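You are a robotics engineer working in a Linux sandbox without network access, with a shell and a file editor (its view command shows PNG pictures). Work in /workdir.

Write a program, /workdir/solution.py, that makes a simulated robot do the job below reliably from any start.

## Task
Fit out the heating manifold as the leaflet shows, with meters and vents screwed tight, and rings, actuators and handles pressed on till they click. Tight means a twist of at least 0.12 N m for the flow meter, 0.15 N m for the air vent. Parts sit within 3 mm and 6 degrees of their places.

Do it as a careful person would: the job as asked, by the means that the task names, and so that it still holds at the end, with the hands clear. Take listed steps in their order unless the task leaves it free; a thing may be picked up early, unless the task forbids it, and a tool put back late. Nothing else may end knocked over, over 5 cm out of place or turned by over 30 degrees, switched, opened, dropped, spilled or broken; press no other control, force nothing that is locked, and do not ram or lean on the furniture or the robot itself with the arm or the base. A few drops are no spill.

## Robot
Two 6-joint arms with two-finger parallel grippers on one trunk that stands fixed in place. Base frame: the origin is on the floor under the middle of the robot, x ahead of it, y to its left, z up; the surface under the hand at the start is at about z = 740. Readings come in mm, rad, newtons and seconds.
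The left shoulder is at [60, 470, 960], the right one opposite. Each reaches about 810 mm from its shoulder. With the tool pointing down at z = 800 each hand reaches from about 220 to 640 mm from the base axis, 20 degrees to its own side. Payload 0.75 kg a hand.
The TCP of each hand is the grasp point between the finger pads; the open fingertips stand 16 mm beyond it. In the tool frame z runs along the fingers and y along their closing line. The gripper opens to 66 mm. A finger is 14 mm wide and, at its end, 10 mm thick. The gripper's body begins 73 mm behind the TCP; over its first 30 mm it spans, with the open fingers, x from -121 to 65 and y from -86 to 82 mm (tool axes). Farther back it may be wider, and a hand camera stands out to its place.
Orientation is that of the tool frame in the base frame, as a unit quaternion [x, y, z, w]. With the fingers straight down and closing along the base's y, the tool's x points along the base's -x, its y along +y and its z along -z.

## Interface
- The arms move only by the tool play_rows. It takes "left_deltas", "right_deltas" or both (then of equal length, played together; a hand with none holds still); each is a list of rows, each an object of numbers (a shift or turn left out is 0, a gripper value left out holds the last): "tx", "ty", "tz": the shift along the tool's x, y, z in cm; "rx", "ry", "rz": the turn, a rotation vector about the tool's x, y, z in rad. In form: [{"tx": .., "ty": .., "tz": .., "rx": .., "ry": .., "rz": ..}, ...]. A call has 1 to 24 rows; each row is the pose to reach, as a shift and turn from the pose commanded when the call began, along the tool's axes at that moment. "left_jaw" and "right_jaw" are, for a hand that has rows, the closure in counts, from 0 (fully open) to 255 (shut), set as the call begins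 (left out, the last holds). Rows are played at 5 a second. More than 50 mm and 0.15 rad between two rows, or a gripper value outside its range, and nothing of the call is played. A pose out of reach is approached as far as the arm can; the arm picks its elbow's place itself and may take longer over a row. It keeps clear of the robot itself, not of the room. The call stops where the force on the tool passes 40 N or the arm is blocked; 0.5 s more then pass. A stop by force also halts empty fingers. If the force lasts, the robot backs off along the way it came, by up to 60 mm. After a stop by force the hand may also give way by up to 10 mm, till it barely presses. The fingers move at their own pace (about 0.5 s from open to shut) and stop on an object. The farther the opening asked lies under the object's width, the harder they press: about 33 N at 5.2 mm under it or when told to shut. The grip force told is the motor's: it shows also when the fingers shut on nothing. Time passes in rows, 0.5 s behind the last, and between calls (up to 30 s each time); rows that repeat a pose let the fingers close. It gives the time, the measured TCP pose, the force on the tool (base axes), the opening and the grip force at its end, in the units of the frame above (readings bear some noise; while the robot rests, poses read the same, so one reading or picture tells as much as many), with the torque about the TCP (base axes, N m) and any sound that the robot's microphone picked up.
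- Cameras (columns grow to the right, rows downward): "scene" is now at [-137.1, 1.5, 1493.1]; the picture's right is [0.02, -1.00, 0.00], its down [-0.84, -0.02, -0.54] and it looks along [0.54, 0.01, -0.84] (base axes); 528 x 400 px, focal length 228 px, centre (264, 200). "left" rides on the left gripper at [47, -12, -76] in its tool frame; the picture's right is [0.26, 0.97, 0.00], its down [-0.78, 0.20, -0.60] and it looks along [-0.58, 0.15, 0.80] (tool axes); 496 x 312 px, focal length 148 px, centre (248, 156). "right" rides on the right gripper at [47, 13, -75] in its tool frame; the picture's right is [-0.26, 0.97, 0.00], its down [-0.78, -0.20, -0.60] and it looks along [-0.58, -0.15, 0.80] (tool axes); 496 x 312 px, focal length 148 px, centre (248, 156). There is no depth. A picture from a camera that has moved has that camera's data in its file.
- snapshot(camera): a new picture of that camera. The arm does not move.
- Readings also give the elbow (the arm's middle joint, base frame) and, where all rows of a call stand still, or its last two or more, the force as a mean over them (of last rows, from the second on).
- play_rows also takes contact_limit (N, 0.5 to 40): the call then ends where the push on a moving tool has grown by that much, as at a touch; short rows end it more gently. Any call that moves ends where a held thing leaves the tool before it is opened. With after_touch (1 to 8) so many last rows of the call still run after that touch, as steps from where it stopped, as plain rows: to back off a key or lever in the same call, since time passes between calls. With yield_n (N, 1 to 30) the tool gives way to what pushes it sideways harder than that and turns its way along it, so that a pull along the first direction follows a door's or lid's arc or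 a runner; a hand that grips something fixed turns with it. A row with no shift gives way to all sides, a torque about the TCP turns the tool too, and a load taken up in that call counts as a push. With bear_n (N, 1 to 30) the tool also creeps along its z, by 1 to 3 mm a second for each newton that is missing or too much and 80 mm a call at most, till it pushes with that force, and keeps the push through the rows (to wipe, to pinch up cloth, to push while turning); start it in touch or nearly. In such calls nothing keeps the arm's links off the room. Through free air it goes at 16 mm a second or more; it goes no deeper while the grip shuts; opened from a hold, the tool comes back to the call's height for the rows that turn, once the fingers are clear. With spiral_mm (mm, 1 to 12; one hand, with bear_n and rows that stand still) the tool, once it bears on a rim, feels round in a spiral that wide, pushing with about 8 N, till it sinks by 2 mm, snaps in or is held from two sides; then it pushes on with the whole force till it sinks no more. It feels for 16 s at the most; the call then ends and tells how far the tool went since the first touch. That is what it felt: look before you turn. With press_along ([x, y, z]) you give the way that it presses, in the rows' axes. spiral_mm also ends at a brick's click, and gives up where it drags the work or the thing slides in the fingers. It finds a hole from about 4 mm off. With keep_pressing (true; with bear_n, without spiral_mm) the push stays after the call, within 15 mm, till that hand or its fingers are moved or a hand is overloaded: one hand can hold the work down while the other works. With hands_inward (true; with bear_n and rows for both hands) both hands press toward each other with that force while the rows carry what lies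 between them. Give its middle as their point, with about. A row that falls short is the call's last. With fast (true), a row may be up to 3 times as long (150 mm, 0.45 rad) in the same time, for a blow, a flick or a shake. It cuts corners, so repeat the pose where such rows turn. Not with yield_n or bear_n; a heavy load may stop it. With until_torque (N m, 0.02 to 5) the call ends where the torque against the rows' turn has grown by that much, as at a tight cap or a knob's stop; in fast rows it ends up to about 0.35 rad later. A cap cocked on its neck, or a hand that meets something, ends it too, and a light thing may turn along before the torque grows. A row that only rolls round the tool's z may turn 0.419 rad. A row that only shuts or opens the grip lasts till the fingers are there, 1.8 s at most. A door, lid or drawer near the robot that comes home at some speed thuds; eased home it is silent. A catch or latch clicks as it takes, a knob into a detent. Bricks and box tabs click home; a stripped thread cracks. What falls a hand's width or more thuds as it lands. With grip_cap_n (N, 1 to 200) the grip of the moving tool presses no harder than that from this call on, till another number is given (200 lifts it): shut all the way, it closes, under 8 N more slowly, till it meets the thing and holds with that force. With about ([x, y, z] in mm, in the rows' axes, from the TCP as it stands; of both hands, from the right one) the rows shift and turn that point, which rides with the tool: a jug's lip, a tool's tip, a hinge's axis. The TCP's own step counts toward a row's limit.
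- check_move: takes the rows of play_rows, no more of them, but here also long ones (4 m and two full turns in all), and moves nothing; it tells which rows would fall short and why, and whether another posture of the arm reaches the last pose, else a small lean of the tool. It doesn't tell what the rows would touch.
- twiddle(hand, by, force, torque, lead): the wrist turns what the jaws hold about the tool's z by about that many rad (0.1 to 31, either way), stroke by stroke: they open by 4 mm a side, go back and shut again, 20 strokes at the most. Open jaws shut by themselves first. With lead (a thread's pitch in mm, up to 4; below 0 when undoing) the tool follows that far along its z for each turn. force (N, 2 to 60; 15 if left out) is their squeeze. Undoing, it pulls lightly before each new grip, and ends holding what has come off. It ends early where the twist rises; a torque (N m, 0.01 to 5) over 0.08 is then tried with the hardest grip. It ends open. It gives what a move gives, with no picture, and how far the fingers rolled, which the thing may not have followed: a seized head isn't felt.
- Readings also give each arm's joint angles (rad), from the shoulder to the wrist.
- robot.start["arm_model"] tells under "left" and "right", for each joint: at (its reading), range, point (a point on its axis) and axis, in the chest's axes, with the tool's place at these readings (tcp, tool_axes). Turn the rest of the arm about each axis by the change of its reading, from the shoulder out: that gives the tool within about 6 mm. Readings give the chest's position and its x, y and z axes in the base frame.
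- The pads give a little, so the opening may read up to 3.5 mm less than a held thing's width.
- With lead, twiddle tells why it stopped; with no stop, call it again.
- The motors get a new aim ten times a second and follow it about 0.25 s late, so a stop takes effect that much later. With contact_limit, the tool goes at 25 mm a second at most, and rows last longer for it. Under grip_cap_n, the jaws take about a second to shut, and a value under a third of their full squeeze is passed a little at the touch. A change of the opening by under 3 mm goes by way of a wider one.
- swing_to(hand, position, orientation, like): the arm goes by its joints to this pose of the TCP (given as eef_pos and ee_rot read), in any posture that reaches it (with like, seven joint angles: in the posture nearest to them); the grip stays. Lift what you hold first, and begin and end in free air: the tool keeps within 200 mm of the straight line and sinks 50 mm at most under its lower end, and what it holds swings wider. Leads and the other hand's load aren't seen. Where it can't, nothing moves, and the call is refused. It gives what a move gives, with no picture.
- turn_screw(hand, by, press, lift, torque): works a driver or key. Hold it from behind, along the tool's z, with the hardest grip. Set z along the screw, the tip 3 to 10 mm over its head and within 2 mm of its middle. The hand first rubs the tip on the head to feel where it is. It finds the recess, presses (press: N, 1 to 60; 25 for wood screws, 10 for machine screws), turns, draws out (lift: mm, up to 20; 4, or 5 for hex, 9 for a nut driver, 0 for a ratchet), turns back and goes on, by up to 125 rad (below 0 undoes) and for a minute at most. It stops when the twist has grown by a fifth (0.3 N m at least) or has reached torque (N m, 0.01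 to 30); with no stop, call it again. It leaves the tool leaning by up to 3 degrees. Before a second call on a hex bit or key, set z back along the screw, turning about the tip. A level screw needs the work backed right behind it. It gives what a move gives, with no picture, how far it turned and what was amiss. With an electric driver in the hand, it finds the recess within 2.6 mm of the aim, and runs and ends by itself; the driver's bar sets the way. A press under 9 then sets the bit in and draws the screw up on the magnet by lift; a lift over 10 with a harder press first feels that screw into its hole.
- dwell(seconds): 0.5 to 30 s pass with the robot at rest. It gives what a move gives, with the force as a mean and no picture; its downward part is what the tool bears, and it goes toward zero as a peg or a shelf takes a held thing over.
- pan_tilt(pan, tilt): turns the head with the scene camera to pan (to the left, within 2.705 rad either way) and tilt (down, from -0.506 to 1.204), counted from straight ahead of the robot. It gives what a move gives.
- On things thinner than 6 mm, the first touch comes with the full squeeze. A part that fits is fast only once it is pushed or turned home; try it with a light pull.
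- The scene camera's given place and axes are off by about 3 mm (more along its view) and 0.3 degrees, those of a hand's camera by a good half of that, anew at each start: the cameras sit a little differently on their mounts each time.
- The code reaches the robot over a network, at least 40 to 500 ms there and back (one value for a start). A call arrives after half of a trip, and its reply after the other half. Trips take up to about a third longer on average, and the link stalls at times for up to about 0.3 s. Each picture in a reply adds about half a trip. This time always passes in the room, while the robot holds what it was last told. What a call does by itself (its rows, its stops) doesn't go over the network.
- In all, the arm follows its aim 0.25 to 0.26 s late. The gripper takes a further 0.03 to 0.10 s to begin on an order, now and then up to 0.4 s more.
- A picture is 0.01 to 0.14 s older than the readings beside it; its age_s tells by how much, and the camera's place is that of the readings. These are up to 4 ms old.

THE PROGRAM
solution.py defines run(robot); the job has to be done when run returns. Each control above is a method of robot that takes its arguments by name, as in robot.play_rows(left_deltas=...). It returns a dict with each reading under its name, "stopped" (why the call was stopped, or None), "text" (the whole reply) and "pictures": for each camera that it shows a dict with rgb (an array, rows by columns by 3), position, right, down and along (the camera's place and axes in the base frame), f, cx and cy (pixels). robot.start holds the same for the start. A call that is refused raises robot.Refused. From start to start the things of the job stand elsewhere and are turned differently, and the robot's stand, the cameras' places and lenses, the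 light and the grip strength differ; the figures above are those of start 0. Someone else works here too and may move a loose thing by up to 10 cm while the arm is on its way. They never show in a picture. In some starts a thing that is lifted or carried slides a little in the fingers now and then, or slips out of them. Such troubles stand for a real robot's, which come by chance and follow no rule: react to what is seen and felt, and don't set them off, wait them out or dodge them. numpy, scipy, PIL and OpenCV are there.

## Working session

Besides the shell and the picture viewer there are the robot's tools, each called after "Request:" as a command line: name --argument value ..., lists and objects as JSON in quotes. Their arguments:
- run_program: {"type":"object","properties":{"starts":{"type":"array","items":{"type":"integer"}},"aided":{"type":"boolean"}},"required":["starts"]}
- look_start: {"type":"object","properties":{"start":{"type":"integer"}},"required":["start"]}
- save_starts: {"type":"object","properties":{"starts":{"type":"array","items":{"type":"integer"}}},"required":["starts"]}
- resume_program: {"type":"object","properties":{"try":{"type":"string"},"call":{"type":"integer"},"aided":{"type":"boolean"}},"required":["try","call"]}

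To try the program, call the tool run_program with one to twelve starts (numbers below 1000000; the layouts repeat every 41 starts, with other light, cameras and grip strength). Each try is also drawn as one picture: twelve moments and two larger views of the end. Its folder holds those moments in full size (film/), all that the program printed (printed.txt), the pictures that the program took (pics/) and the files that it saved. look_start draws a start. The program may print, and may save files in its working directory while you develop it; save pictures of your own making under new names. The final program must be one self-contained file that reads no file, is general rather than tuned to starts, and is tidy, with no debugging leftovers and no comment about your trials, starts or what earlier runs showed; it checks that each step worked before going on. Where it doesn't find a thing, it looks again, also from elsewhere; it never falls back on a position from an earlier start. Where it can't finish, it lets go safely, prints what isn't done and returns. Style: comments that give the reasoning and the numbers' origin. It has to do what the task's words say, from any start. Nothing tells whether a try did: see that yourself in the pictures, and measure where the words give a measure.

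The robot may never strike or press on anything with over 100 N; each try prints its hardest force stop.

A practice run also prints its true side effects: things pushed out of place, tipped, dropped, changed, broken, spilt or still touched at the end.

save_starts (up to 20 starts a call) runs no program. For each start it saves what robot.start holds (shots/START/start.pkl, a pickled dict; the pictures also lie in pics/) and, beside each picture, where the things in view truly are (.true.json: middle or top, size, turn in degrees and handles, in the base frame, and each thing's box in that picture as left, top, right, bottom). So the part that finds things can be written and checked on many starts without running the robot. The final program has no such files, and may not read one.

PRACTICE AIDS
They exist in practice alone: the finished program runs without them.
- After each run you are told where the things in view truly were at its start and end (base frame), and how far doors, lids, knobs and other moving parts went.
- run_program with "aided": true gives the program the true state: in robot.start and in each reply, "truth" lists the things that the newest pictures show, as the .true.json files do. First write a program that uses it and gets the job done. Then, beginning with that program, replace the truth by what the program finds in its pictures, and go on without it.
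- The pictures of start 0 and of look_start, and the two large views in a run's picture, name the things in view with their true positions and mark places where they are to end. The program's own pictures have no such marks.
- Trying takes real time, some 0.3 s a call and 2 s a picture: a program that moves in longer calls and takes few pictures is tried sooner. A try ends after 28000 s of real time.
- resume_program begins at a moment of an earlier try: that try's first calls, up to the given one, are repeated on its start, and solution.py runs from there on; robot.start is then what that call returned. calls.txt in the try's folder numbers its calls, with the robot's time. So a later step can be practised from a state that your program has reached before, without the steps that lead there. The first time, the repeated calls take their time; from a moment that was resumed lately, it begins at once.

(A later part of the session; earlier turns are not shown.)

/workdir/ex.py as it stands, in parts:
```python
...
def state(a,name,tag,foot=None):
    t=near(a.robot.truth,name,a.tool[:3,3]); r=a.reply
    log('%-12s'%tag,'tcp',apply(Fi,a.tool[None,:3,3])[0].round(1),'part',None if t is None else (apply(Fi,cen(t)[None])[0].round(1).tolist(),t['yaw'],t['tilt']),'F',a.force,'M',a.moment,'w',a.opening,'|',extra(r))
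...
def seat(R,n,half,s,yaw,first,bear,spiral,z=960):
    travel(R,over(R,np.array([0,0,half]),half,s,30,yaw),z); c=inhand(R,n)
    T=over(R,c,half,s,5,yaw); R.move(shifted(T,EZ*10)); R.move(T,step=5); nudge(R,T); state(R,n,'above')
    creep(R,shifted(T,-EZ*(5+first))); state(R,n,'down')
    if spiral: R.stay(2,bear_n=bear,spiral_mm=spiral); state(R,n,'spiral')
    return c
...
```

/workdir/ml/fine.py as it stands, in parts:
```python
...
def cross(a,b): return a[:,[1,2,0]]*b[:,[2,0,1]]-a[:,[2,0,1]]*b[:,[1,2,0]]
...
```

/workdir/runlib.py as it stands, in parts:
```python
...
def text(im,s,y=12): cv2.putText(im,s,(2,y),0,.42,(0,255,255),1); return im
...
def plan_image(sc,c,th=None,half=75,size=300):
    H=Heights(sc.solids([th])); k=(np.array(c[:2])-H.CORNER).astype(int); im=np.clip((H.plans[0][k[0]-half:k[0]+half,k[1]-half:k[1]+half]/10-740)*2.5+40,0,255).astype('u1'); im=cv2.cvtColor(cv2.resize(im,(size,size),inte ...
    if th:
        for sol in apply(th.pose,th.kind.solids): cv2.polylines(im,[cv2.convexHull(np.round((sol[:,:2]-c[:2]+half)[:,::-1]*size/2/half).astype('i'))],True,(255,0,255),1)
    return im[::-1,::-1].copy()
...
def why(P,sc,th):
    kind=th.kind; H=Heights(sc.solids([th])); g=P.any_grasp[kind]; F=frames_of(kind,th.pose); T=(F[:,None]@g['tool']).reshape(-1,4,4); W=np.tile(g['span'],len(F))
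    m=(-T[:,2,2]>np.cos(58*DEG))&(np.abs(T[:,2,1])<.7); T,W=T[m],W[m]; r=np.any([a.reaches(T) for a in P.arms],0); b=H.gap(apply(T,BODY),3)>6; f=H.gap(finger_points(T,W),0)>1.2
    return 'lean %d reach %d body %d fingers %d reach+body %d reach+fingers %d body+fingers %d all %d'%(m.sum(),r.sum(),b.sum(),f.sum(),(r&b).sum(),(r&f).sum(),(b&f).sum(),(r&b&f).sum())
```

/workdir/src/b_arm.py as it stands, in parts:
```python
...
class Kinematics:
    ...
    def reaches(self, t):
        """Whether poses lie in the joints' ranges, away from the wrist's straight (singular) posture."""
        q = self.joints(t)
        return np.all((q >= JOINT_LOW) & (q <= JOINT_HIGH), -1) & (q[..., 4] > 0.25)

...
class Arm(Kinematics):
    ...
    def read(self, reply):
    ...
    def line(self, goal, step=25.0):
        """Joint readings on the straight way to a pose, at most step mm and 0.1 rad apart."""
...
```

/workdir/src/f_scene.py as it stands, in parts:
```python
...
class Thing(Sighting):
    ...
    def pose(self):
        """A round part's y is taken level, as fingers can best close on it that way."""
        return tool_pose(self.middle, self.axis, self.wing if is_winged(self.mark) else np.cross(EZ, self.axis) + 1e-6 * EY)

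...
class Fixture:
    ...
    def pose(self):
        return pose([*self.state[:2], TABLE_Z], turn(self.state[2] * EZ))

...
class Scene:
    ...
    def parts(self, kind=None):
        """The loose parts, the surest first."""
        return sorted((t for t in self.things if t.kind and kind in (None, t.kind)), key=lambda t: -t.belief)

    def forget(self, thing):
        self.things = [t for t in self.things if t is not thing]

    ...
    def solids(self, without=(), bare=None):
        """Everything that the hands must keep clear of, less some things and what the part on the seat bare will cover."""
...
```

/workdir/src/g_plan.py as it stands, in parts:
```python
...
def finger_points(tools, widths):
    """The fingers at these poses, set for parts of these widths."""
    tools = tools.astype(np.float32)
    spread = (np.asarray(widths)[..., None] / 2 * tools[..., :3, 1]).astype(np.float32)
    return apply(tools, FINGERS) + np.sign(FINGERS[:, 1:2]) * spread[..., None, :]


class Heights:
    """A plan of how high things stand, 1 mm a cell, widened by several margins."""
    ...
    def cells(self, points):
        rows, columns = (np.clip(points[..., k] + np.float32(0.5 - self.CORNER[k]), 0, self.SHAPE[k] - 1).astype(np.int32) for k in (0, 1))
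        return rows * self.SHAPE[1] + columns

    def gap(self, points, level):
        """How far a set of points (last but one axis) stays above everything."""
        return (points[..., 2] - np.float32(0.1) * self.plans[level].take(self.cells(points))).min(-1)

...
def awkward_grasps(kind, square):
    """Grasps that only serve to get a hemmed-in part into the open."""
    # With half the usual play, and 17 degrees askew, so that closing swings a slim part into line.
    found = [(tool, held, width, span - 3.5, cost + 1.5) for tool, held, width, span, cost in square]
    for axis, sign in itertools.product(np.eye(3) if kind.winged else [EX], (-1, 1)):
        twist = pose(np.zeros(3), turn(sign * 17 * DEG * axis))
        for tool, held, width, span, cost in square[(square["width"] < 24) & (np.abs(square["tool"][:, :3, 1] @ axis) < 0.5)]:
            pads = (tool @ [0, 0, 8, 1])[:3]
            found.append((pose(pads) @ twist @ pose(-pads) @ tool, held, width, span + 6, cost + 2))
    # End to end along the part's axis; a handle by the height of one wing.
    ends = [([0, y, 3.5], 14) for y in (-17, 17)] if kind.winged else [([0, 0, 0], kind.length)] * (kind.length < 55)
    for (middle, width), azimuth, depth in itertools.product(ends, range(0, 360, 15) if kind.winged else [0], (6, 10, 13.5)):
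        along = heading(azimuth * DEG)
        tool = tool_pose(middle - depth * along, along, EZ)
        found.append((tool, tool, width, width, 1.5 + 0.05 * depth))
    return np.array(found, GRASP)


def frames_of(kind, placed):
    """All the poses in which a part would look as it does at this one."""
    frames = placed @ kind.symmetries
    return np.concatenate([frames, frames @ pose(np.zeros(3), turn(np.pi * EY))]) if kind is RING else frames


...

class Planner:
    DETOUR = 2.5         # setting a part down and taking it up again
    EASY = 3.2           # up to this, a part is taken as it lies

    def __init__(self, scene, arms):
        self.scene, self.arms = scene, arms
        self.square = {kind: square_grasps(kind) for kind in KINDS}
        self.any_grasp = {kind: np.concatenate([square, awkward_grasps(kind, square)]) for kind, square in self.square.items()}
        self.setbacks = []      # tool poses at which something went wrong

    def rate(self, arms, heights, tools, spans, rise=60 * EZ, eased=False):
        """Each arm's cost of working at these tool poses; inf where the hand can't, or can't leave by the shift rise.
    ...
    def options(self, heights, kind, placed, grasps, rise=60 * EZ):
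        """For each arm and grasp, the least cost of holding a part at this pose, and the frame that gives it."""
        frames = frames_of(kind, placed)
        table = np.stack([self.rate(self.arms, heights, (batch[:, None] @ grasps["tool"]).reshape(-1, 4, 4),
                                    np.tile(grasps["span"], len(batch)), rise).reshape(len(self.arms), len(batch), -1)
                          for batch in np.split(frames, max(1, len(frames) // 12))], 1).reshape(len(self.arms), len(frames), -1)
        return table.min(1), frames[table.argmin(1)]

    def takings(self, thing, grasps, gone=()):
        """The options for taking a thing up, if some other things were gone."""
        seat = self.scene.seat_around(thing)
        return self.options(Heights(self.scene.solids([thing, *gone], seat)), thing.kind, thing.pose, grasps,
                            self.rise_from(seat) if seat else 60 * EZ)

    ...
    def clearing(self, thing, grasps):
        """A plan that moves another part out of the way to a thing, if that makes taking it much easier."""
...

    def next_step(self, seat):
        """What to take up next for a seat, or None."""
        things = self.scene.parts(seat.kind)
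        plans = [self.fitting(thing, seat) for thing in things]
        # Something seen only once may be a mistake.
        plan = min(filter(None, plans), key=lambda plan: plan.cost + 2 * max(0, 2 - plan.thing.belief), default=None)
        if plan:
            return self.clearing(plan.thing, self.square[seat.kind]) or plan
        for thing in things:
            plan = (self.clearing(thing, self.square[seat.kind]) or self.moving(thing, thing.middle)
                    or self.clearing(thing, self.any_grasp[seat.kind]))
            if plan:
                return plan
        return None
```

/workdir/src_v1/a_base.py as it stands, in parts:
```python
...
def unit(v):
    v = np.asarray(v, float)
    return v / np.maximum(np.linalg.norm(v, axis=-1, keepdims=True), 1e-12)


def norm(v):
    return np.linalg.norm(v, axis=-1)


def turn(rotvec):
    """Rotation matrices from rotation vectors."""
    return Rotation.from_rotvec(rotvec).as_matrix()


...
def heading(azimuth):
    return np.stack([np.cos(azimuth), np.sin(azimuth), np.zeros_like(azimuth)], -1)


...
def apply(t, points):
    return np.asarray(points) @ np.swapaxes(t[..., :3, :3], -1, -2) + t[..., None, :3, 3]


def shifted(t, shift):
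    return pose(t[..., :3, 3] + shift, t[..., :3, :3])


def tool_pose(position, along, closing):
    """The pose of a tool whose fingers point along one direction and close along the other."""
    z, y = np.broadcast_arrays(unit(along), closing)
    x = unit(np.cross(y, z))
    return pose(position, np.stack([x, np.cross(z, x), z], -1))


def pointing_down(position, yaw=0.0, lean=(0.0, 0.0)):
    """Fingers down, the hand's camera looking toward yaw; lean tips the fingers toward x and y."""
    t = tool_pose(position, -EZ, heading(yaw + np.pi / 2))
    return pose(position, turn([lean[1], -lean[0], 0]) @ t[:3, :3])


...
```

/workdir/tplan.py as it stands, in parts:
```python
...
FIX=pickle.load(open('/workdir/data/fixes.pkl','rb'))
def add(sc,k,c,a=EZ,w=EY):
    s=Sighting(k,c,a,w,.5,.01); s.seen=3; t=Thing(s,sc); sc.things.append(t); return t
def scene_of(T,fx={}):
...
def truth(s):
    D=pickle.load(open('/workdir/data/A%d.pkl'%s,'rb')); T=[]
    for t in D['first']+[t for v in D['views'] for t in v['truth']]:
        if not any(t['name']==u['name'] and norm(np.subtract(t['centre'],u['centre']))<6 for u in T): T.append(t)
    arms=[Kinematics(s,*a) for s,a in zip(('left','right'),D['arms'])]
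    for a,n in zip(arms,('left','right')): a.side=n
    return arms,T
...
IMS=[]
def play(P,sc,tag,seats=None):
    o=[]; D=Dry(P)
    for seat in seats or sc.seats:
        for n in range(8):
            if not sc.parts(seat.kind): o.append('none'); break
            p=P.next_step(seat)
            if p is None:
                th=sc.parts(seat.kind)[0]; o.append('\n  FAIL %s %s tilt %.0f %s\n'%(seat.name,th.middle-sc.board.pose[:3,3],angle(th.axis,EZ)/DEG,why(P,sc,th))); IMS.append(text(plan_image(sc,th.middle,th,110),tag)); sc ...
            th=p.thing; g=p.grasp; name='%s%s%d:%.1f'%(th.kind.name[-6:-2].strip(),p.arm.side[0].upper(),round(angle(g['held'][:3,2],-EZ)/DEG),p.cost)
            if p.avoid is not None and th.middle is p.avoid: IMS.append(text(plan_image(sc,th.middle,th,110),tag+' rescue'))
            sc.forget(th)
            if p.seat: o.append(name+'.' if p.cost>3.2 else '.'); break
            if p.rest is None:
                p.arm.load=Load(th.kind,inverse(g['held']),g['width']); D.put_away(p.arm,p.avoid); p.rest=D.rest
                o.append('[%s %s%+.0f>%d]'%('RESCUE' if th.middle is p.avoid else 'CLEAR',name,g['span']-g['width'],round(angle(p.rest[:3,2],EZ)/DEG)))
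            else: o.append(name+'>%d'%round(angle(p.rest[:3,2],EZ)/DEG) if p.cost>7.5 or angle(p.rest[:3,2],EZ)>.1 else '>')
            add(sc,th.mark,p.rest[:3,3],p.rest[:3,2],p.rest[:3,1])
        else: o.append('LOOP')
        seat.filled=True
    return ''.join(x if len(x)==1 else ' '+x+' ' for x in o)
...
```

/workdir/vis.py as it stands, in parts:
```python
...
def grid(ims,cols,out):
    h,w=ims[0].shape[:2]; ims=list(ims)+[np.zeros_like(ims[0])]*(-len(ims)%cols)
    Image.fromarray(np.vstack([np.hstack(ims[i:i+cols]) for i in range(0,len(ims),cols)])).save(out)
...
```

```bash
cd /workdir; cat src/i_job.py devrun.py runlib.py
```

```text
from h_work import *  # DEV

# ---------------------------------------------------------------- the job

class NotFound(Exception):
    """The kit could not be made out, so nothing more can be done."""


class Job(Hands):
    ATTEMPTS = 14      # troubles that one seat may meet before the job is given up

    def __init__(self, robot):
        super().__init__(robot)
        self.troubles = (Trouble, robot.Refused, np.linalg.LinAlgError)

    # -------- finding everything

    def survey_poses(self, arm, seed, count=16):
        """Varied postures high over the arm's side of the table: the calibration needs every joint moved widely."""
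        random, heights, found = np.random.default_rng(seed), Heights(self.scene.solids()), []
        while len(found) < count:
            position = random.uniform([280, -520 if arm.sign > 0 else -80, 940], [520, 120 if arm.sign > 0 else 440, 1000])
            outward = np.arctan2(*(position - arm.shoulder)[1::-1])
            lean = random.uniform(0, 0.6) * heading(random.uniform(0, 2 * np.pi))
            t = pointing_down(position, outward + random.uniform(-2.6, 2.6), lean)
            ahead = position + t[:3, 2] * (position[2] - TABLE_Z) / -t[2, 2]
            if arm.reaches(t) and abs(arm.joints(t)[3]) < 1.6 and ahead[0] > 300 and heights.free_to_travel(t[None], arm)[0]:
                found.append(arm.joints(t))
        return arm.true(np.array(sorted(found, key=lambda q: q[5])))

    def survey_views(self, seed):
        views = []
        for arm in self.arms:
            for t in self.survey_poses(arm, seed):
                try:
                    self.travel(arm, t)
                    views.append(arm.look())
                except self.troubles as trouble:
                    note("survey:", trouble)
        return views

    def survey(self, calibrating):
        """Finds the kit afresh, at first also calibrating the arms; if that fails, takes more pictures from elsewhere."""
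        views, self.scene.located = [], False
        for seed in range(3):
            views += self.survey_views(seed)
            if calibrating:
                pairs, miss = calibrate(self.arms, views)
                note("calibration: %d pairs agree, to %.2f mm" % (pairs, miss))
                if pairs < 600 or miss > 1.2:
                    continue
                self.scene.table_edge = cloth_edge(views)
            self.scene.things = []
            for view in views:
                self.scene.observe(view)
            if self.scene.locate():
                return
        raise NotFound("the manifold and the board were not found")

    def search(self, kind, attempt):
        """Looks all over the work area, outward from where a part of this kind was last, till a new one turns up."""
        board, manifold = self.scene.board.pose, self.scene.manifold.pose
        points = np.vstack([apply(board, [[x, y, 0] for y in (-200, -60, 80, 220, 340) for x in (-130, 10, 150)]),
                            apply(manifold, [[x, y, 0] for x in (-90, 30, 150) for y in (-140, 0, 130)])])
        known, last = self.scene.parts(kind), self.last_seen.get(kind, board[:3, 3])
        for point in [last] + sorted(points, key=lambda point: norm(point - last)):
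            self.look_over(point, (0.0, 1.6, -1.6, 2.6)[attempt % 4], 30)
            if any(thing.belief > 0.8 and thing not in known for thing in self.scene.parts(kind)):
                return

    # -------- going on

    def advance(self, seat, attempt):
        """Takes the next step toward a finished seat."""
        if seat.filled:
            self.inspect(seat)
            if seat.thread:
                self.tighten(seat)
            seat.done = True
            return
        plan = self.planner.next_step(seat)
        if plan is None:
            things = self.scene.parts(seat.kind)
            for thing in things:
                self.look_over(thing.middle, attempt % 3 - 1.0)
            if not things or attempt > 1:
                self.search(seat.kind, attempt)
            raise Trouble("no %s could be got at" % seat.kind.name)
        note("%s: the %s arm takes the %s at %s" % (seat.name, plan.arm.side, plan.thing.kind.name, plan.thing.middle.round()))
        self.pick(plan)
        if plan.rest is not None:
            self.set_down(plan.arm, plan.rest)
        elif plan.seat is None:
            self.put_away(plan.arm, plan.avoid)
        else:
            try:
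                self.fit(plan.arm, seat)
            except Trouble as trouble:
                if not plan.arm.load or self.scene.lost:
                    raise
                note(trouble)
                self.fit(plan.arm, seat)

    def recover(self):
        """Brings the hands back to free air, empty, and looks at what is under them."""
        for arm in self.arms:
            if arm not in self.parked:
                if arm.jaw == 255 and not arm.load:
                    arm.grip(arm.opening + 8)
                self.rise(arm)
        if self.scene.lost:
            self.survey(calibrating=False)
        for arm in self.arms:
            if arm.load:
                self.feel_load(arm)
                self.put_away(arm)
            if arm not in self.parked:
                arm.aim_jaws(FULL_OPENING)
                arm.stay(3)
                self.scene.observe(arm.look())

    def complete(self, seat):
        """Works at a seat till it is done, or has met too many troubles."""
        attempt, shaken = 0, False
        self.planner.setbacks = []
        for _ in range(3 * self.ATTEMPTS):
            if seat.done or attempt == self.ATTEMPTS:
                break
            try:
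                if shaken or self.scene.lost:
                    self.recover()
                    shaken = False
                self.advance(seat, attempt)
            except self.troubles as trouble:
                note(trouble)
                attempt, shaken = attempt + 1, True
        return seat.done

    def work(self):
        self.survey(calibrating=True)
        if all(self.complete(seat) for seat in self.scene.seats):
            # What merely sits in or on its place may have been shifted by the later steps.
            for seat in self.scene.seats:
                if seat.kind in (THERMOMETER, CAP):
                    seat.done = False
                    self.complete(seat)

    def withdraw(self):
        """Leaves the hands empty and clear of the work, whatever has gone before."""
        for _ in range(3):
            try:
                if self.scene.located and any(arm.load or arm.jaw == 255 for arm in self.arms):
                    self.recover()
                for arm in self.arms:
                    self.park(arm)
                return
            except (NotFound, *self.troubles) as trouble:
                note(trouble)


def run(robot):
    job = Job(robot)
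    try:
        job.work()
    except NotFound as trouble:
        note(trouble)
    finally:
        job.withdraw()
        for seat in job.scene.seats:
            if not seat.done:
                print("not done:", seat.name)
"""practice wrapper: logs, records pictures with the truth, checkpoints"""
import os; os.environ['OMP_NUM_THREADS']=os.environ['OPENBLAS_NUM_THREADS']='1'
from dev import *
import a_base,b_arm,c_calib,d_kit,e_net,f_scene,g_plan,h_work,i_job,traceback,copy
from i_job import *
cv2.setNumThreads(1)
NAMES=['flow meter','lock ring','valve insert','valve actuator','air vent','dial thermometer','blue wing handle','red wing handle','inlet cap']
class S: robot=None; job=None; pics=0; board=None; known=[]; off=np.zeros(3)
def dnote(*w): log('[%d p%d t%.0f c%.0f]'%(S.robot.n,S.pics,S.robot.last['clock'],time.process_time()),*w)
for m in (a_base,b_arm,c_calib,d_kit,e_net,f_scene,g_plan,h_work,i_job): m.note=dnote
_look=Arm.look
def look(a):
    v=_look(a); v.truth=S.robot.truth; sc=S.job.scene; S.pics+=1; v.number=S.pics
    with open('views.pkl','ab') as f: pickle.dump(dict(png=cv2.imencode('.png',v.rgb)[1],f=v.f,q=v.q,side=a.side,opening=a.opening,truth=v.truth,call=S.robot.n,tag='near' if sc.located else 'survey',
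        held=a.load and (a.load.kind.index,a.load.gripped,a.load.pose),filled=[s.filled+s.done for s in sc.seats],manifold=copy.copy(sc.manifold.state),boardstate=copy.copy(sc.board.state),
        things=[(t.mark,t.pose,t.belief) for t in sc.things if t.kind]),f)
    return v
Arm.look=look
def truth_propose(eyes,v):
    out=[]; T=list(v.truth)
    if not S.job.scene.located:
        B=pose([S.board[0]-.5,S.board[1],740]); M=B@pose([0,-437,0],turn(-np.pi/2*EZ))
        out+=[Sighting(m,apply(F,[p])[0]) for F,ms in((B,BOARD_MARKS),(M,MANIFOLD_MARKS)) for m,p in [(m,p[:3,3] if p.ndim>1 else p) for m,p in ms]]
    for t in T:
        c=np.array(t['centre'],float)
        if t['name'] in NAMES:
            k=NAMES.index(t['name']); w=heading(np.array(t['yaw']*DEG)); a=t['tilt']*DEG
            if t['tilt']<8 or t['tilt']>172: out.append(Sighting(k,c,EZ*np.sign(np.cos(a)),w))
            elif k in(6,7): out+=[Sighting(k,c,R@EZ,R@w) for R in [turn(heading(np.array(t['yaw']*DEG+np.pi/2*j))*a) for j in range(4)]]
            else: out+=[Sighting(k,c,heading(z)*np.sin(a)+EZ*np.cos(a)) for z in np.arange(6)*np.pi/3]
        elif 'pack' in t['name']: out.append(Sighting(PACK,c))
    if S.leaflet:
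        t=S.leaflet; a=t['yaw']*DEG; e,b=heading(np.array(a)),heading(np.array(a+np.pi/2)); out+=[Sighting(CORNER,np.array(t['centre'])*[1,1,0]-g*e*210-b*96.5+740*EZ,g*e) for g in(1,-1)]
    return [s for s in out if v.shows(s.middle,450)]
def checkpoint(job):
    sc=job.scene; os.makedirs('ck',exist_ok=True)
    st=dict(arms=[(a.shoulder,a.mount,a.unknowns,a.command,a.command_known,a.jaw,a in job.parked) for a in job.arms],seats=[(s.filled,s.done) for s in sc.seats],fix=[(f.state,f.weight) for f in(sc.manifold,sc.board)],edge=sc.table_edge,
            things=[{k:v for k,v in t.__dict__.items() if k not in('scene','kind')} for t in sc.things],board=S.board,leaflet=S.leaflet)
    pickle.dump(st,open('ck/%d.pkl'%S.robot.n,'wb'))
def restore(job,path):
    st=pickle.load(open(path,'rb')); sc=job.scene; S.board,S.leaflet=st['board'],st['leaflet']
    for a,(sh,m,u,c,k,j,p) in zip(job.arms,st['arms']):
        a.shoulder,a.mount=sh,m; a.calibrate(u); a.read(S.robot.start); a.command,a.command_known,a.jaw=c,k,j
        if p: job.parked.add(a)
    for s,(f,d) in zip(sc.seats,st['seats']): s.filled,s.done=f,d
    for f,(s,w) in zip((sc.manifold,sc.board),st['fix']): f.state,f.weight=s,w
    sc.table_edge=st['edge']; sc.located=True
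    for d in st['things']: t=Thing.__new__(Thing); t.__dict__.update(d); t.scene=sc; t.kind=KINDS[t.mark] if t.mark<PORT else None; sc.things.append(t)
def truth_of(kind,p):
    c=[t for t in S.robot.truth or [] if t['name']==NAMES[kind.index]]
    return min(c,key=lambda t:norm(t['centre']-p)) if c else None
Rec.yaw=lambda r,kind,arm:(lambda t:t and (t['yaw'],t['centre'][2]))(truth_of(kind,arm.tool[:3,3]))
def tell(tag,arm):
    if not arm.load: return
    p=(arm.tool@arm.load.pose); t=truth_of(arm.load.kind,p[:3,3]); ch=arm.load.pose[:3,3]-arm.load.gripped[:3,3]
    dnote('  ',tag,'w %.1f'%arm.opening,'slid',ch[[0,2]].round(1),'%.1f'%(apart(arm.load.pose,arm.load.gripped)[1]/DEG),*(('true-est',(t['centre']-p[:3,3]).round(1),'tilt',t['tilt'],'%.0f'%(angle(p[:3,2],EZ)/DEG)) if t else ()))
class DevJob(Job):
    def advance(s,seat,n):
        checkpoint(s)
        if S.robot.n>S.limit or s.scene.seats.index(seat)>=S.seats: raise SystemExit
        super().advance(seat,n)
        if seat.done:
            p=s.scene.seat_pose(seat)[:3,3]; t=truth_of(seat.kind,p); dnote('DONE',seat.name,*(((t['centre']-p).round(1),t['tilt']) if t else ()))
    def trace(s,tag,arm,left=None):
        if left is None:
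            p=s.scene.seat_pose(arm)[:3,3]; t=truth_of(arm.kind,p); dnote('  ',tag,*(((t['centre']-p).round(1),t['tilt']) if t else ()))
        else: tell('%s left %.1f F %s'%(tag,left,arm.force.round()),arm)
    def survey(s,calibrating):
        if S.resume and calibrating: return restore(s,S.resume)
        if not calibrating: dnote('RESURVEY',s.scene.manifold.missed,s.scene.board.missed)
        super().survey(calibrating); sc=s.scene; pickle.dump([(a.shoulder,a.mount,a.unknowns) for a in s.arms],open('cal.pkl','wb'))
        dnote('board',sc.board.state,'manifold',sc.manifold.state,'edge',sc.table_edge,'parts',[len(sc.parts(k)) for k in KINDS],'weak',[(t.mark,t.middle.round().tolist(),round(t.belief,1)) for t in sc.things if t.belief<2],'corner',[(t.middle.round().tolist(),t.axis.round(2).tolist()) for t in sc.things if t.mark==CORNER])
    def aim(s,arm,high):
        super().aim(arm,high); tell('aim marks %d %s'%(s.scene.manifold.agreeing,s.scene.manifold.state*[1,1,57.3]),arm)
    def let_go(s,arm,o): tell('release',arm); super().let_go(arm,o)
def go(robot,resume=None,limit=4000,seats=99,cheat=False):
    t0=time.time(); robot=S.robot=Rec(robot); S.resume,S.limit,S.seats=resume,limit,seats; T=robot.truth or []
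    S.board=next((t['centre'] for t in T if t['name']=='manifold kit board'),None); S.leaflet=next((t for t in T if t['name']=='manifold leaflet'),None)
    if resume: robot.start['pictures']=None; init=Arm.__init__
    if cheat: Eyes.propose=truth_propose
    try:
        if resume:
            def arm_init(a,r,side): a.robot,a.side,a.jaw,a.load,a.clicked=r,side,0,None,False; Kinematics.__init__(a,side,[0,0,0],np.eye(4))
            Arm.__init__=arm_init
        job=S.job=DevJob(robot)
        if not resume:
            if T: robot.pan_tilt(pan=2.5,tilt=0.0); robot.snapshot(camera='scene')
            robot.pan_tilt(pan=-.35,tilt=.8)
            if cheat and (S.board is None or S.leaflet is None):
                for t in json_truth(): S.board=t['centre'] if t['name']=='manifold kit board' else S.board; S.leaflet=t if t['name']=='manifold leaflet' else S.leaflet
        job.work(); job.withdraw()
    except SystemExit: pass
    except Exception: log(traceback.format_exc())
    dnote('END real %.0f s; not done:'%(time.time()-t0),[s.name for s in S.job.scene.seats if not s.done][:2])
def json_truth():
    s=int(os.getcwd().split('start')[-1]); s=100+(s-100)%41; D=pickle.load(open('/workdir/data/A%d.pkl'%s,'rb')); return D['first']+[t for v in D['views'] for t in v['truth']]
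import os; os.environ['OMP_NUM_THREADS']=os.environ['OPENBLAS_NUM_THREADS']='1'
from dataA import *
from vis import *
from i_job import *
import glob
NAMES=['flow meter','lock ring','valve insert','valve actuator','air vent','dial thermometer','blue wing handle','red wing handle','inlet cap']
def load_run(name):
    p='/workdir/runs/%s/'%name; arms=[Kinematics(s,a[0],a[1]) for s,a in zip(('left','right'),pickle.load(open(p+'cal.pkl','rb')))]
    for a,c in zip(arms,pickle.load(open(p+'cal.pkl','rb'))): a.calibrate(c[2])
    V=[]
    with open(p+'views.pkl','rb') as f:
        while True:
            try: V.append(DV(pickle.load(f),arms))
            except EOFError: break
    return arms,V
def outline(w,kind,P,col=(255,0,255)):
    for sol in apply(P,kind.solids): cv2.polylines(w.rgb,[cv2.convexHull(np.round(w.project(sol)[0]*16).astype('i'))],True,col,1,cv2.LINE_AA,4)
def text(im,s,y=12): cv2.putText(im,s,(2,y),0,.42,(0,255,255),1); return im
class Off(Job):
    def __init__(s,name,call):
        p='/workdir/runs/%s/ck/'%name; n=max(int(f[:-4]) for f in os.listdir(p) if int(f[:-4])<=call); st=pickle.load(open(p+'%d.pkl'%n,'rb')); s.call=n
        sc=s.scene=Scene(); s.arms=[]
        for side,(sh,m,u,c,k,j,pk) in zip(('left','right'),st['arms']): a=Kinematics(side,sh,m); a.calibrate(u); a.side,a.q,a.load,a.opening=side,c,None,66; a.tool=a.true(c); s.arms.append(a)
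        for t,(f,d) in zip(sc.seats,st['seats']): t.filled,t.done=f,d
        for f,(x,w) in zip((sc.manifold,sc.board),st['fix']): f.state,f.weight=x,w
        sc.table_edge=st['edge']; sc.located=True
        for d in st['things']: t=Thing.__new__(Thing); t.__dict__.update(d); t.scene=sc; t.kind=KINDS[t.mark] if t.mark<PORT else None; sc.things.append(t)
        s.planner=Planner(sc,s.arms)
def plan_image(sc,c,th=None,half=75,size=300):
    H=Heights(sc.solids([th])); k=(np.array(c[:2])-H.CORNER).astype(int); im=np.clip((H.plans[0][k[0]-half:k[0]+half,k[1]-half:k[1]+half]/10-740)*2.5+40,0,255).astype('u1'); im=cv2.cvtColor(cv2.resize(im,(size,size),interpolation=0),cv2.COLOR_GRAY2RGB)
    if th:
        for sol in apply(th.pose,th.kind.solids): cv2.polylines(im,[cv2.convexHull(np.round((sol[:,:2]-c[:2]+half)[:,::-1]*size/2/half).astype('i'))],True,(255,0,255),1)
    return im[::-1,::-1].copy()
def near_views(V,c,n,lo=0,hi=1e9):
    W=[v for v in V if lo<=v.call<=hi and v.shows(c,400) and not v.hides(c)]
    return sorted(W,key=lambda v:norm(v.eye-c))[:n]
def why(P,sc,th):
    kind=th.kind; H=Heights(sc.solids([th])); g=P.any_grasp[kind]; F=frames_of(kind,th.pose); T=(F[:,None]@g['tool']).reshape(-1,4,4); W=np.tile(g['span'],len(F))
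    m=(-T[:,2,2]>np.cos(58*DEG))&(np.abs(T[:,2,1])<.7); T,W=T[m],W[m]; r=np.any([a.reaches(T) for a in P.arms],0); b=H.gap(apply(T,BODY),3)>6; f=H.gap(finger_points(T,W),0)>1.2
    return 'lean %d reach %d body %d fingers %d reach+body %d reach+fingers %d body+fingers %d all %d'%(m.sum(),r.sum(),b.sum(),f.sum(),(r&b).sum(),(r&f).sum(),(b&f).sum(),(r&b&f).sum())
```

```bash
cd /workdir; cat > t40.py <<'E'
from tplan import *
for s in (107,118):
    arms,T=truth(s); sc=scene_of(T,FIX[s])
    if s==107: P=Planner(sc,arms)
    P.scene,P.arms=sc,arms
    th=min([t for t in sc.parts() if t.kind.winged],key=lambda t:norm(t.middle[:2]-sc.board.state[:2]-[100,-200]))
    print(s,th.middle,th.wing,[a.shoulder for a in arms],[norm((a.shoulder-th.middle)[:2]) for a in arms], sc.board.state)
    IMS.append(plan_image(sc,th.middle,th,200,500))
    print(why(P,sc,th))
    for name,g in(('sq',P.square[th.kind]),('any',P.any_grasp[th.kind])):
        c,f=P.takings(th,g); c=c+g['cost']; b=np.unravel_index(c.argmin(),c.shape); t=f[b]@g['tool'][b[1]]
        print(name,c.min(),b,t[:3,2],t[:3,1])
    sc.things=[t for t in sc.things if t is th or not t.kind]
    print('alone',why(P,sc,th))
    for name,g in(('sq',P.square[th.kind]),('any',P.any_grasp[th.kind])):
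        c,f=P.takings(th,g); c=c+g['cost']; b=np.unravel_index(c.argmin(),c.shape); t=f[b]@g['tool'][b[1]]
        print(name,c.min(),b,t[:3,2],t[:3,1])
grid(IMS,2,'v/fail.png')
E
python t40.py
```

```text
107 [ 593.   -108.    750.25] [0.21 0.98 0.  ] [array([ 60., 470., 960.]), array([  60., -470.,  960.])] [np.float64(786.2397853072559), np.float64(644.3081560868216)] [501.5  95.    0. ]
lean 7116 reach 2000 body 405 fingers 826 reach+body 0 reach+fingers 10 body+fingers 159 all 0
sq inf (np.int64(0), np.int64(0)) [0.12 0.57 0.81] [-0.98  0.21  0.  ]
any inf (np.int64(0), np.int64(0)) [0.12 0.57 0.81] [-0.98  0.21  0.  ]
alone lean 7116 reach 2000 body 405 fingers 826 reach+body 0 reach+fingers 10 body+fingers 159 all 0
sq inf (np.int64(0), np.int64(0)) [0.12 0.57 0.81] [-0.98  0.21  0.  ]
any inf (np.int64(0), np.int64(0)) [0.12 0.57 0.81] [-0.98  0.21  0.  ]
118 [ 556.   -105.    750.25] [0.22 0.97 0.  ] [array([ 60., 470., 960.]), array([  60., -470.,  960.])] [np.float64(759.3688168472551), np.float64(615.8254622861903)] [451.5  95.    0. ]
lean 7116 reach 3034 body 4 fingers 792 reach+body 1 reach+fingers 154 body+fingers 0 all 0
sq inf (np.int64(0), np.int64(0)) [0.13 0.57 0.81] [-0.97  0.22  0.  ]
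any inf (np.int64(0), np.int64(0)) [0.13 0.57 0.81] [-0.97  0.22  0.  ]
alone lean 7116 reach 3034 body 162 fingers 792 reach+body 4 reach+fingers 154 body+fingers 24 all 3
sq inf (np.int64(0), np.int64(0)) [0.13 0.57 0.81] [-0.97  0.22  0.  ]
any 4.991788310653819 (np.int64(1), np.int64(6329)) [ 0.25 -0.2  -0.95] [ 0.93 -0.22  0.29]
```

View /workdir/v/fail.png

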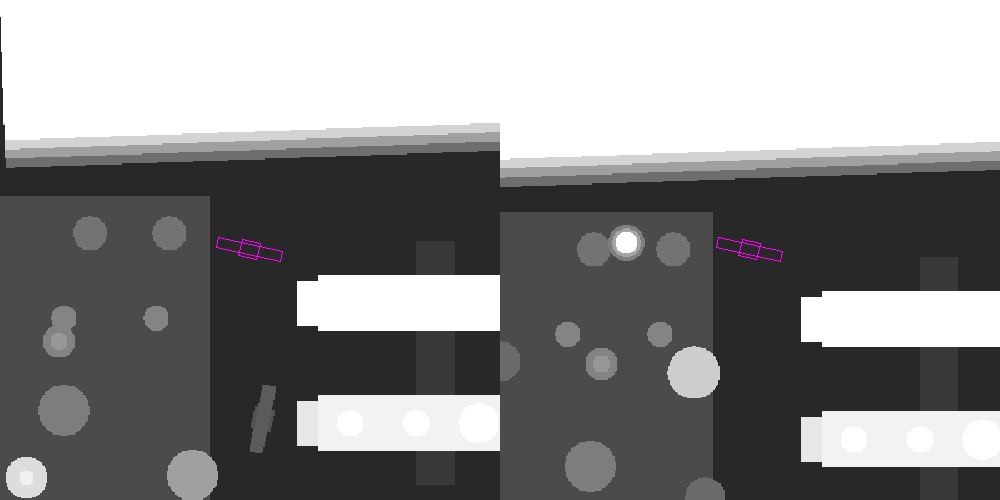

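```bash
cd /workdir; python - <<'E'
s=open('src/g_plan.py').read()
old=s[s.index('    # With half the usual play, and 17 degrees askew'):s.index('    # End to end along the part')]
new='''    # With half the usual play, or askew, so that closing swings a slim part into line. A handle
    # turns easily about its hub, and the pads are some 20 mm wide where they meet it.
    found = [(tool, held, width, span - 3.5, cost + 1.5) for tool, held, width, span, cost in square]
    twists = [(EX, 17)] + [(EY, 17), (EZ, 17), (EZ, 32), (EZ, 46)] * kind.winged
    for (axis, degrees), sign in itertools.product(twists, (-1, 1)):
        twist = pose(np.zeros(3), turn(sign * degrees * DEG * axis))
        for tool, held, width, span, cost in square[(square["width"] < 24) & (np.abs(square["tool"][:, :3, 1] @ axis) < 0.5)]:
            pads = (tool @ [0, 0, 8, 1])[:3]
            found.append((pose(pads) @ twist @ pose(-pads) @ tool, held, width,
                          (span + 20 * np.sin(degrees * DEG)) / np.cos(degrees * DEG), cost + 1.5 + degrees / 34))
'''
s=s.replace(old,new); open('src/g_plan.py','w').write(s)
E
python t40.py; tail -1 ml/d1.log
```

```text
107 [ 593.   -108.    750.25] [0.21 0.98 0.  ] [array([ 60., 470., 960.]), array([  60., -470.,  960.])] [np.float64(786.2397853072559), np.float64(644.3081560868216)] [501.5  95.    0. ]
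lean 11260 reach 2450 body 893 fingers 1124 reach+body 0 reach+fingers 24 body+fingers 267 all 0
sq inf (np.int64(0), np.int64(0)) [0.12 0.57 0.81] [-0.98  0.21  0.  ]
any inf (np.int64(0), np.int64(0)) [0.12 0.57 0.81] [-0.98  0.21  0.  ]
alone lean 11260 reach 2450 body 919 fingers 1124 reach+body 0 reach+fingers 24 body+fingers 270 all 0
sq inf (np.int64(0), np.int64(0)) [0.12 0.57 0.81] [-0.98  0.21  0.  ]
any inf (np.int64(0), np.int64(0)) [0.12 0.57 0.81] [-0.98  0.21  0.  ]
118 [ 556.   -105.    750.25] [0.22 0.97 0.  ] [array([ 60., 470., 960.]), array([  60., -470.,  960.])] [np.float64(759.3688168472551), np.float64(615.8254622861903)] [451.5  95.    0. ]
lean 11260 reach 3694 body 109 fingers 1246 reach+body 1 reach+fingers 205 body+fingers 24 all 0
sq inf (np.int64(0), np.int64(0)) [0.13 0.57 0.81] [-0.97  0.22  0.  ]
any inf (np.int64(0), np.int64(0)) [0.13 0.57 0.81] [-0.97  0.22  0.  ]
alone lean 11260 reach 3694 body 364 fingers 1248 reach+body 4 reach+fingers 205 body+fingers 69 all 3
sq inf (np.int64(0), np.int64(0)) [0.13 0.57 0.81] [-0.97  0.22  0.  ]
any 4.991788310653819 (np.int64(1), np.int64(6329)) [ 0.25 -0.2  -0.95] [ 0.93 -0.22  0.29]
16000 1361 heat 1.233 fp 1.439 |R 4.8% 2.44 8.6 14.5 |S 7.3% 2.76 10.1 29.8 |M 12.0% 3.37 12.7 0.0  VAL heat 0.858 fp 0.902 |R 3.4% 2.19 7.6 11.7 |S 5.9% 2.50 9.1 33.1 |M 7.5% 2.99 13.5 0.0
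```

```bash
cd /workdir; cat > t41.py <<'E'
from tplan import *
for s in (107,118):
    arms,T=truth(s); sc=scene_of(T,FIX[s])
    if s==107: P=Planner(sc,arms)
    P.scene,P.arms=sc,arms
    th=min([t for t in sc.parts() if t.kind.winged],key=lambda t:norm(t.middle[:2]-sc.board.state[:2]-[100,-200]))
    sc.things=[t for t in sc.things if t is th or not t.kind]
    kind=th.kind; H=Heights(sc.solids([th])); g=P.any_grasp[kind]; F=frames_of(kind,th.pose); T=(F[:,None]@g['tool']).reshape(-1,4,4); W=np.tile(g['span'],len(F))
    m=(-T[:,2,2]>np.cos(58*DEG))&(np.abs(T[:,2,1])<.7); T,W=T[m],W[m]; r=np.any([a.reaches(T) for a in P.arms],0); T,W=T[r],W[r]
    b=H.gap(apply(T,BODY),3); b1=H.gap(apply(T,BODY),0); f=H.gap(finger_points(T,W),0)
    for i in np.argsort(-np.minimum(b-6,f-1.2))[:6]:
        pts=apply(T[i],BODY); gp=pts[:,2]-.1*H.plans[3].take(H.cells(pts)); j=gp.argmin()
        fp=finger_points(T[i:i+1],W[i:i+1])[0]; gf=fp[:,2]-.1*H.plans[0].take(H.cells(fp)); k=gf.argmin()
        print(s,'b %.1f b0 %.1f f %.1f'%(b[i],b1[i],f[i]),(T[i,:3,3]-th.middle).round(),T[i,:3,2],T[i,:3,1],W[i],BODY[j],(pts[j]-th.middle).round(),'|',FINGERS[k],(fp[k]-th.middle).round())
    # any tool pose with the tips at the wing
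    rng=np.random.default_rng(0); n=200000
    for w in(-21,0,21):
        lean=rng.uniform(0,.8,n)[:,None]*heading(rng.uniform(0,6.3,n)); al=unit(np.tan(norm(lean))[:,None]*unit(lean)-EZ); yaw=rng.uniform(0,6.3,n)
        T=tool_pose(th.middle+w*th.wing+[0,0,2]-12*al,al,heading(yaw)); T=T[arms[1].reaches(T)]; ok=(H.gap(apply(T,BODY),3)>6); T=T[ok]; ok2=H.gap(finger_points(T,np.full(len(T),20.)),0)>1.2
        print(w,len(ok),ok.sum(),ok2.sum()); T=T[ok2]
        if len(T): mis=np.abs(T[:,:3,1]@np.cross(EZ,th.wing)); 
        for i in np.argsort(-mis)[:4] if len(T) else []: print('   ',T[i,:3,2],T[i,:3,1],np.arccos(mis[i])/DEG)
E
python t41.py
```

```text
107 b -17.6 b0 -17.6 f 9.0 [-2. -2. 16.] [ 0.19  0.2  -0.96] [ 0.72 -0.69  0.  ] 27.826706281893802 [-58.75  24.   -97.  ] [-42. -79.  93.] | [-7.   -0.01 16.  ] [-13.   6.  -1.]
107 b -18.3 b0 -18.3 f 8.4 [-2. -3. 15.] [ 0.19  0.2  -0.96] [ 0.72 -0.69  0.  ] 27.826706281893802 [-58.75  24.   -97.  ] [-42. -80.  92.] | [-7.   -0.01 16.  ] [-14.   5.  -2.]
107 b -19.9 b0 -13.4 f 3.4 [-3. -1. 16.] [ 0.31  0.08 -0.95] [ 0.94 -0.2   0.29] 19.708606463506133 [-121.    0.  -97.] [ -53. -127.   92.] | [ -7.  -13.5  16. ] [-21.  -2.  -7.]
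107 b -20.5 b0 -5.0 f 2.9 [-3. -1. 16.] [ 0.31  0.08 -0.95] [ 0.94 -0.2   0.29] 19.708606463506133 [-121.    0.  -97.] [ -53. -127.   91.] | [ -7.  -13.5  16. ] [-21.  -2.  -7.]
107 b -20.5 b0 -20.5 f 6.1 [-2. -2. 13.] [ 0.19  0.2  -0.96] [ 0.72 -0.69  0.  ] 27.826706281893802 [-58.75  24.   -97.  ] [-42. -78.  90.] | [-7.   -0.01 16.  ] [-13.   6.  -4.]
107 b -21.6 b0 -21.6 f 5.0 [-2. -2. 12.] [ 0.19  0.2  -0.96] [ 0.72 -0.69  0.  ] 27.826706281893802 [-58.75  24.   -97.  ] [-42. -79.  89.] | [-7.   -0.01 16.  ] [-13.   6.  -5.]
-21 46353 182 0
0 35187 449 6
    [ 0.58 -0.24 -0.78] [0.55 0.82 0.15] 68.6481923532217
    [ 0.64 -0.27 -0.73] [0.49 0.86 0.12] 72.39352347545336
    [ 0.63 -0.26 -0.73] [0.49 0.87 0.11] 72.77965043110426
    [ 0.65 -0.28 -0.71] [0.47 0.88 0.08] 74.11727856549446
21 26019 426 0
118 b 11.2 b0 23.0 f 7.6 [ -7. -18.  20.] [ 0.25 -0.2  -0.95] [ 0.93 -0.22  0.29] 14.480147681070394 [-79.5   0.  -97. ] [-52. -74. 122.] | [  7.  -13.5  16. ] [-20. -10.  -3.]
118 b 7.7 b0 16.7 f 4.1 [ -7. -18.  16.] [ 0.25 -0.2  -0.95] [ 0.93 -0.22  0.29] 14.480147681070394 [-79.5   0.  -97. ] [-52. -75. 118.] | [  7.  -13.5  16. ] [-20. -11.  -6.]
118 b 7.2 b0 19.0 f 3.6 [ -7. -18.  16.] [ 0.25 -0.2  -0.95] [ 0.93 -0.22  0.29] 14.480147681070394 [-79.5   0.  -97. ] [-52. -74. 118.] | [  7.  -13.5  16. ] [-20. -10.  -7.]
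118 b 4.8 b0 13.8 f 1.2 [ -7. -19.  13.] [ 0.25 -0.2  -0.95] [ 0.93 -0.22  0.29] 14.480147681070394 [-79.5   0.  -97. ] [-52. -75. 116.] | [  7.  -13.5  16. ] [-20. -11.  -9.]
118 b 3.7 b0 12.7 f 0.1 [ -7. -18.  12.] [ 0.25 -0.2  -0.95] [ 0.93 -0.22  0.29] 14.480147681070394 [-79.5   0.  -97. ] [-52. -75. 114.] | [  7.  -13.5  16. ] [-20. -11. -10.]
118 b 0.7 b0 0.7 f 1.1 [ -7. -20.  20.] [ 0.28 -0.07 -0.96] [ 0.93 -0.22  0.29] 14.480147681070394 [-121.    0.  -97.] [ -62. -131.  112.] | [-29.    -0.01 -73.  ] [-41. -42.  87.]
-21 76980 1583 704
    [ 0.15 -0.15 -0.98] [ 0.95 -0.26  0.18] 10.777191816107841
    [ 0.17 -0.17 -0.97] [ 0.95 -0.24  0.21] 12.019345487364394
    [ 0.1  -0.1  -0.99] [ 0.99 -0.03  0.11] 12.621203665099307
    [ 0.18 -0.18 -0.97] [ 0.94 -0.25  0.22] 12.949626908712455
0 57989 1686 821
    [ 0.08  0.05 -1.  ] [ 1.   -0.05  0.08] 11.00080473278749
    [ 0.09  0.05 -1.  ] [ 1.   -0.05  0.09] 11.275115679814053
    [ 0.08  0.05 -1.  ] [ 1.   -0.03  0.08] 12.122781769989425
    [ 0.07  0.08 -0.99] [ 1.   -0.02  0.07] 12.16546649338211
21 44106 2722 0
```

```bash
cd /workdir; python - <<'E'
s=open('src/g_plan.py').read()
s=s.replace('''    twists = [(EX, 17)] + [(EY, 17), (EZ, 17), (EZ, 32), (EZ, 46)] * kind.winged
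''','''    twists = [(EX, 17)] + [(EY, 17), (EZ, 17), (EZ, 32)] * kind.winged
''')
s=s.replace('''class Planner:
''','''class Shove:
    """To slide a thing along the ground with shut fingers, from a tool pose by a shift."""

    def __init__(self, cost, thing, arm, start, shift):
        self.cost, self.thing, self.arm, self.start, self.shift = cost, thing, arm, start, shift


class Planner:
''')
s=s.replace('''    def next_step(self, seat):''','''    def shoving(self, thing):
        """The best push that brings a thing which no grasp reaches nearer to being taken, or None."""
        kind, grasps = thing.kind, self.square[thing.kind]
        heights, with_thing = Heights(self.scene.solids([thing])), Heights(self.scene.solids())
        points = apply(thing.pose, np.vstack([kind.points, kind.points * [0.5, 0.5, 1]]))
        tools = np.array([pointing_down(0 * EZ, yaw * DEG, lean * DEG * heading(azimuth * DEG)) for yaw in range(0, 360, 12)
                          for lean in range(0, 50, 10) for azimuth in range(0, 360, 20 if lean else 360)])
        # The fingertips pass under the thing's middle, 4 mm over the ground; shut, they need no play.
        tools = shifted(tools, [*thing.middle[:2], points[:, 2].min() + 4] - FINGER_TIP * tools[:, :3, 2] * [1, 1, 0])
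        tools, shut, shoves = shifted(tools, -(finger_points(tools, -5)[..., 2].min(1) - points[:, 2].min() - 4)[:, None] * EZ), -5, []
        for way in heading(np.arange(0, 360, 20) * DEG):
            behind = np.max((thing.middle - points) @ way) + 18
            costs, start = self.rate(self.arms, with_thing, shifted(tools, -behind * way), shut), shifted(tools, -behind * way)
            for length in range(15, 121, 15):
                end = shifted(thing.pose, length * way)
                costs = np.maximum(costs, self.rate(self.arms, heights, shifted(start, (length + 8) * way), shut))
                if heights.gap(points + length * way, 0) < -3 or end[0, 3] < self.scene.table_edge + 50 or np.isinf(costs).all():
                    break
                ease = min((self.options(heights, kind, end, grasps)[0] + grasps["cost"]).min(), 12)
                k, i = np.unravel_index(costs.argmin(), costs.shape)
                shoves.append(Shove(0.5 * costs[k, i] + ease + norm(end[:3, 3] - self.arms[k].shoulder) / 100,
                                    thing, self.arms[k], start[i], (length + 8) * way))
        return min(shoves, key=lambda shove: shove.cost, default=None)

    def next_step(self, seat):''')
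s=s.replace('''                    or self.clearing(thing, self.any_grasp[seat.kind]))''','''                    or self.clearing(thing, self.any_grasp[seat.kind]) or self.shoving(thing))''')
open('src/g_plan.py','w').write(s)
s=open('tplan.py').read()
s=s.replace('''            th=p.thing; g=p.grasp;''','''            if isinstance(p,Shove):
                th=p.thing; o.append('[SHOVE %s %s %s %.1f]'%(th.kind.name,p.shift.round(),p.start[:3,2].round(1),p.cost)); IMS.append(text(plan_image(sc,th.middle,th,110),tag+' shove')); sc.forget(th); add(sc,th.mark,th.middle+p.shift-8*unit(p.shift),th.axis,th.wing); continue
            th=p.thing; g=p.grasp;''')
open('tplan.py','w').write(s)
E
python tplan.py 107 118
```

```text
{'flow meter': (696, 2226), 'lock ring': (369, 741), 'valve insert': (359, 1439), 'actuator': (370, 743), 'air vent': (555, 1110), 'thermometer': (456, 991), 'blue handle': (1913, 12130), 'red handle': (1913, 12130), 'inlet cap': (370, 743)} 1.571365916
107 [501.5  95. ] 39s .>.>..>. [CLEAR tuatL8:0.0+0>0]  [CLEAR tuatL16:0.1+0>0] >..>.>.>.>.>....>. handR32:3.4.  [SHOVE red handle [22.  8.  0.] [ 0.5 -0.2 -0.9] 19.6]  
  FAIL red handle on the red bar at -153 [ 105.6  -197.87   10.38] tilt 0 lean 9188 reach 1798 body 253 fingers 1154 reach+body 0 reach+fingers 34 body+fingers 57 all 0
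  et cR48:8.6>90 . et cL40:4.6. 
118 [451.5  95. ] 30s .>.>...>.>.>.>..>.>....>. [SHOVE blue handle [22. -8.  0.] [ 0.3 -0.1 -0.9] 19.1]  [SHOVE blue handle [22. -8.  0.] [ 0.3 -0.1 -0.9] 19.2]  [SHOVE blue handle [ 18. -15.   0.] [ 0.5 -0.2 -0.9] 19.3]  
  FAIL blue handle on the blue bar at -153 [ 144.18 -219.9    10.47] tilt 0 lean 9188 reach 2508 body 14 fingers 256 reach+body 0 reach+fingers 234 body+fingers 0 all 0
 >. et cR56:4.3.  et cL32:3.3. 
```

```bash
cd /workdir; ls runs | tail -12; ls runs/025_start107 runs/025_start107/film; ls v | head -100
```

```text
021_start0
022_start0
023_start0
024_start104
025_start104
025_start107
025_start108
025_start110
025_start118
025_start120
025_start124
025_start125
runs/025_start107:
cal.pkl
calls.log
calls.txt
ck
film
film.png
log.txt
pics
printed.txt
solution.py
views.pkl

runs/025_start107/film:
00_0s.png
01_74s.png
02_127s.png
03_286s.png
04_441s.png
05_763s.png
06_947s.png
07_1301s.png
08_1610s.png
09_2198s.png
10_2567s.png
11_2887s.png
a.png
a1.png
a6.png
all0.png
all1.png
b.png
fail.png
fm_left.png
fm_right.png
g.png
odd.png
s0_left.png
s0_right.png
s0_scene.png
```

```bash
cd /workdir; python - <<'E'
import cv2,numpy as np,glob
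f=sorted(glob.glob('runs/025_start107/film/*.png')); ims=[cv2.imread(x) for x in f]; print([i.shape for i in ims])
a=cv2.imread('start0/pics/000_scene.png'); 
cv2.imwrite('v/a.png',np.vstack([np.hstack([cv2.resize(ims[i],None,fx=1.4,fy=1.4) for i in r]) for r in ((4,6),(7,9))]))
E
```

```text
[(400, 640, 3), (400, 640, 3), (400, 640, 3), (400, 640, 3), (400, 640, 3), (400, 640, 3), (400, 640, 3), (400, 640, 3), (400, 640, 3), (400, 640, 3), (400, 640, 3), (400, 640, 3)]
```

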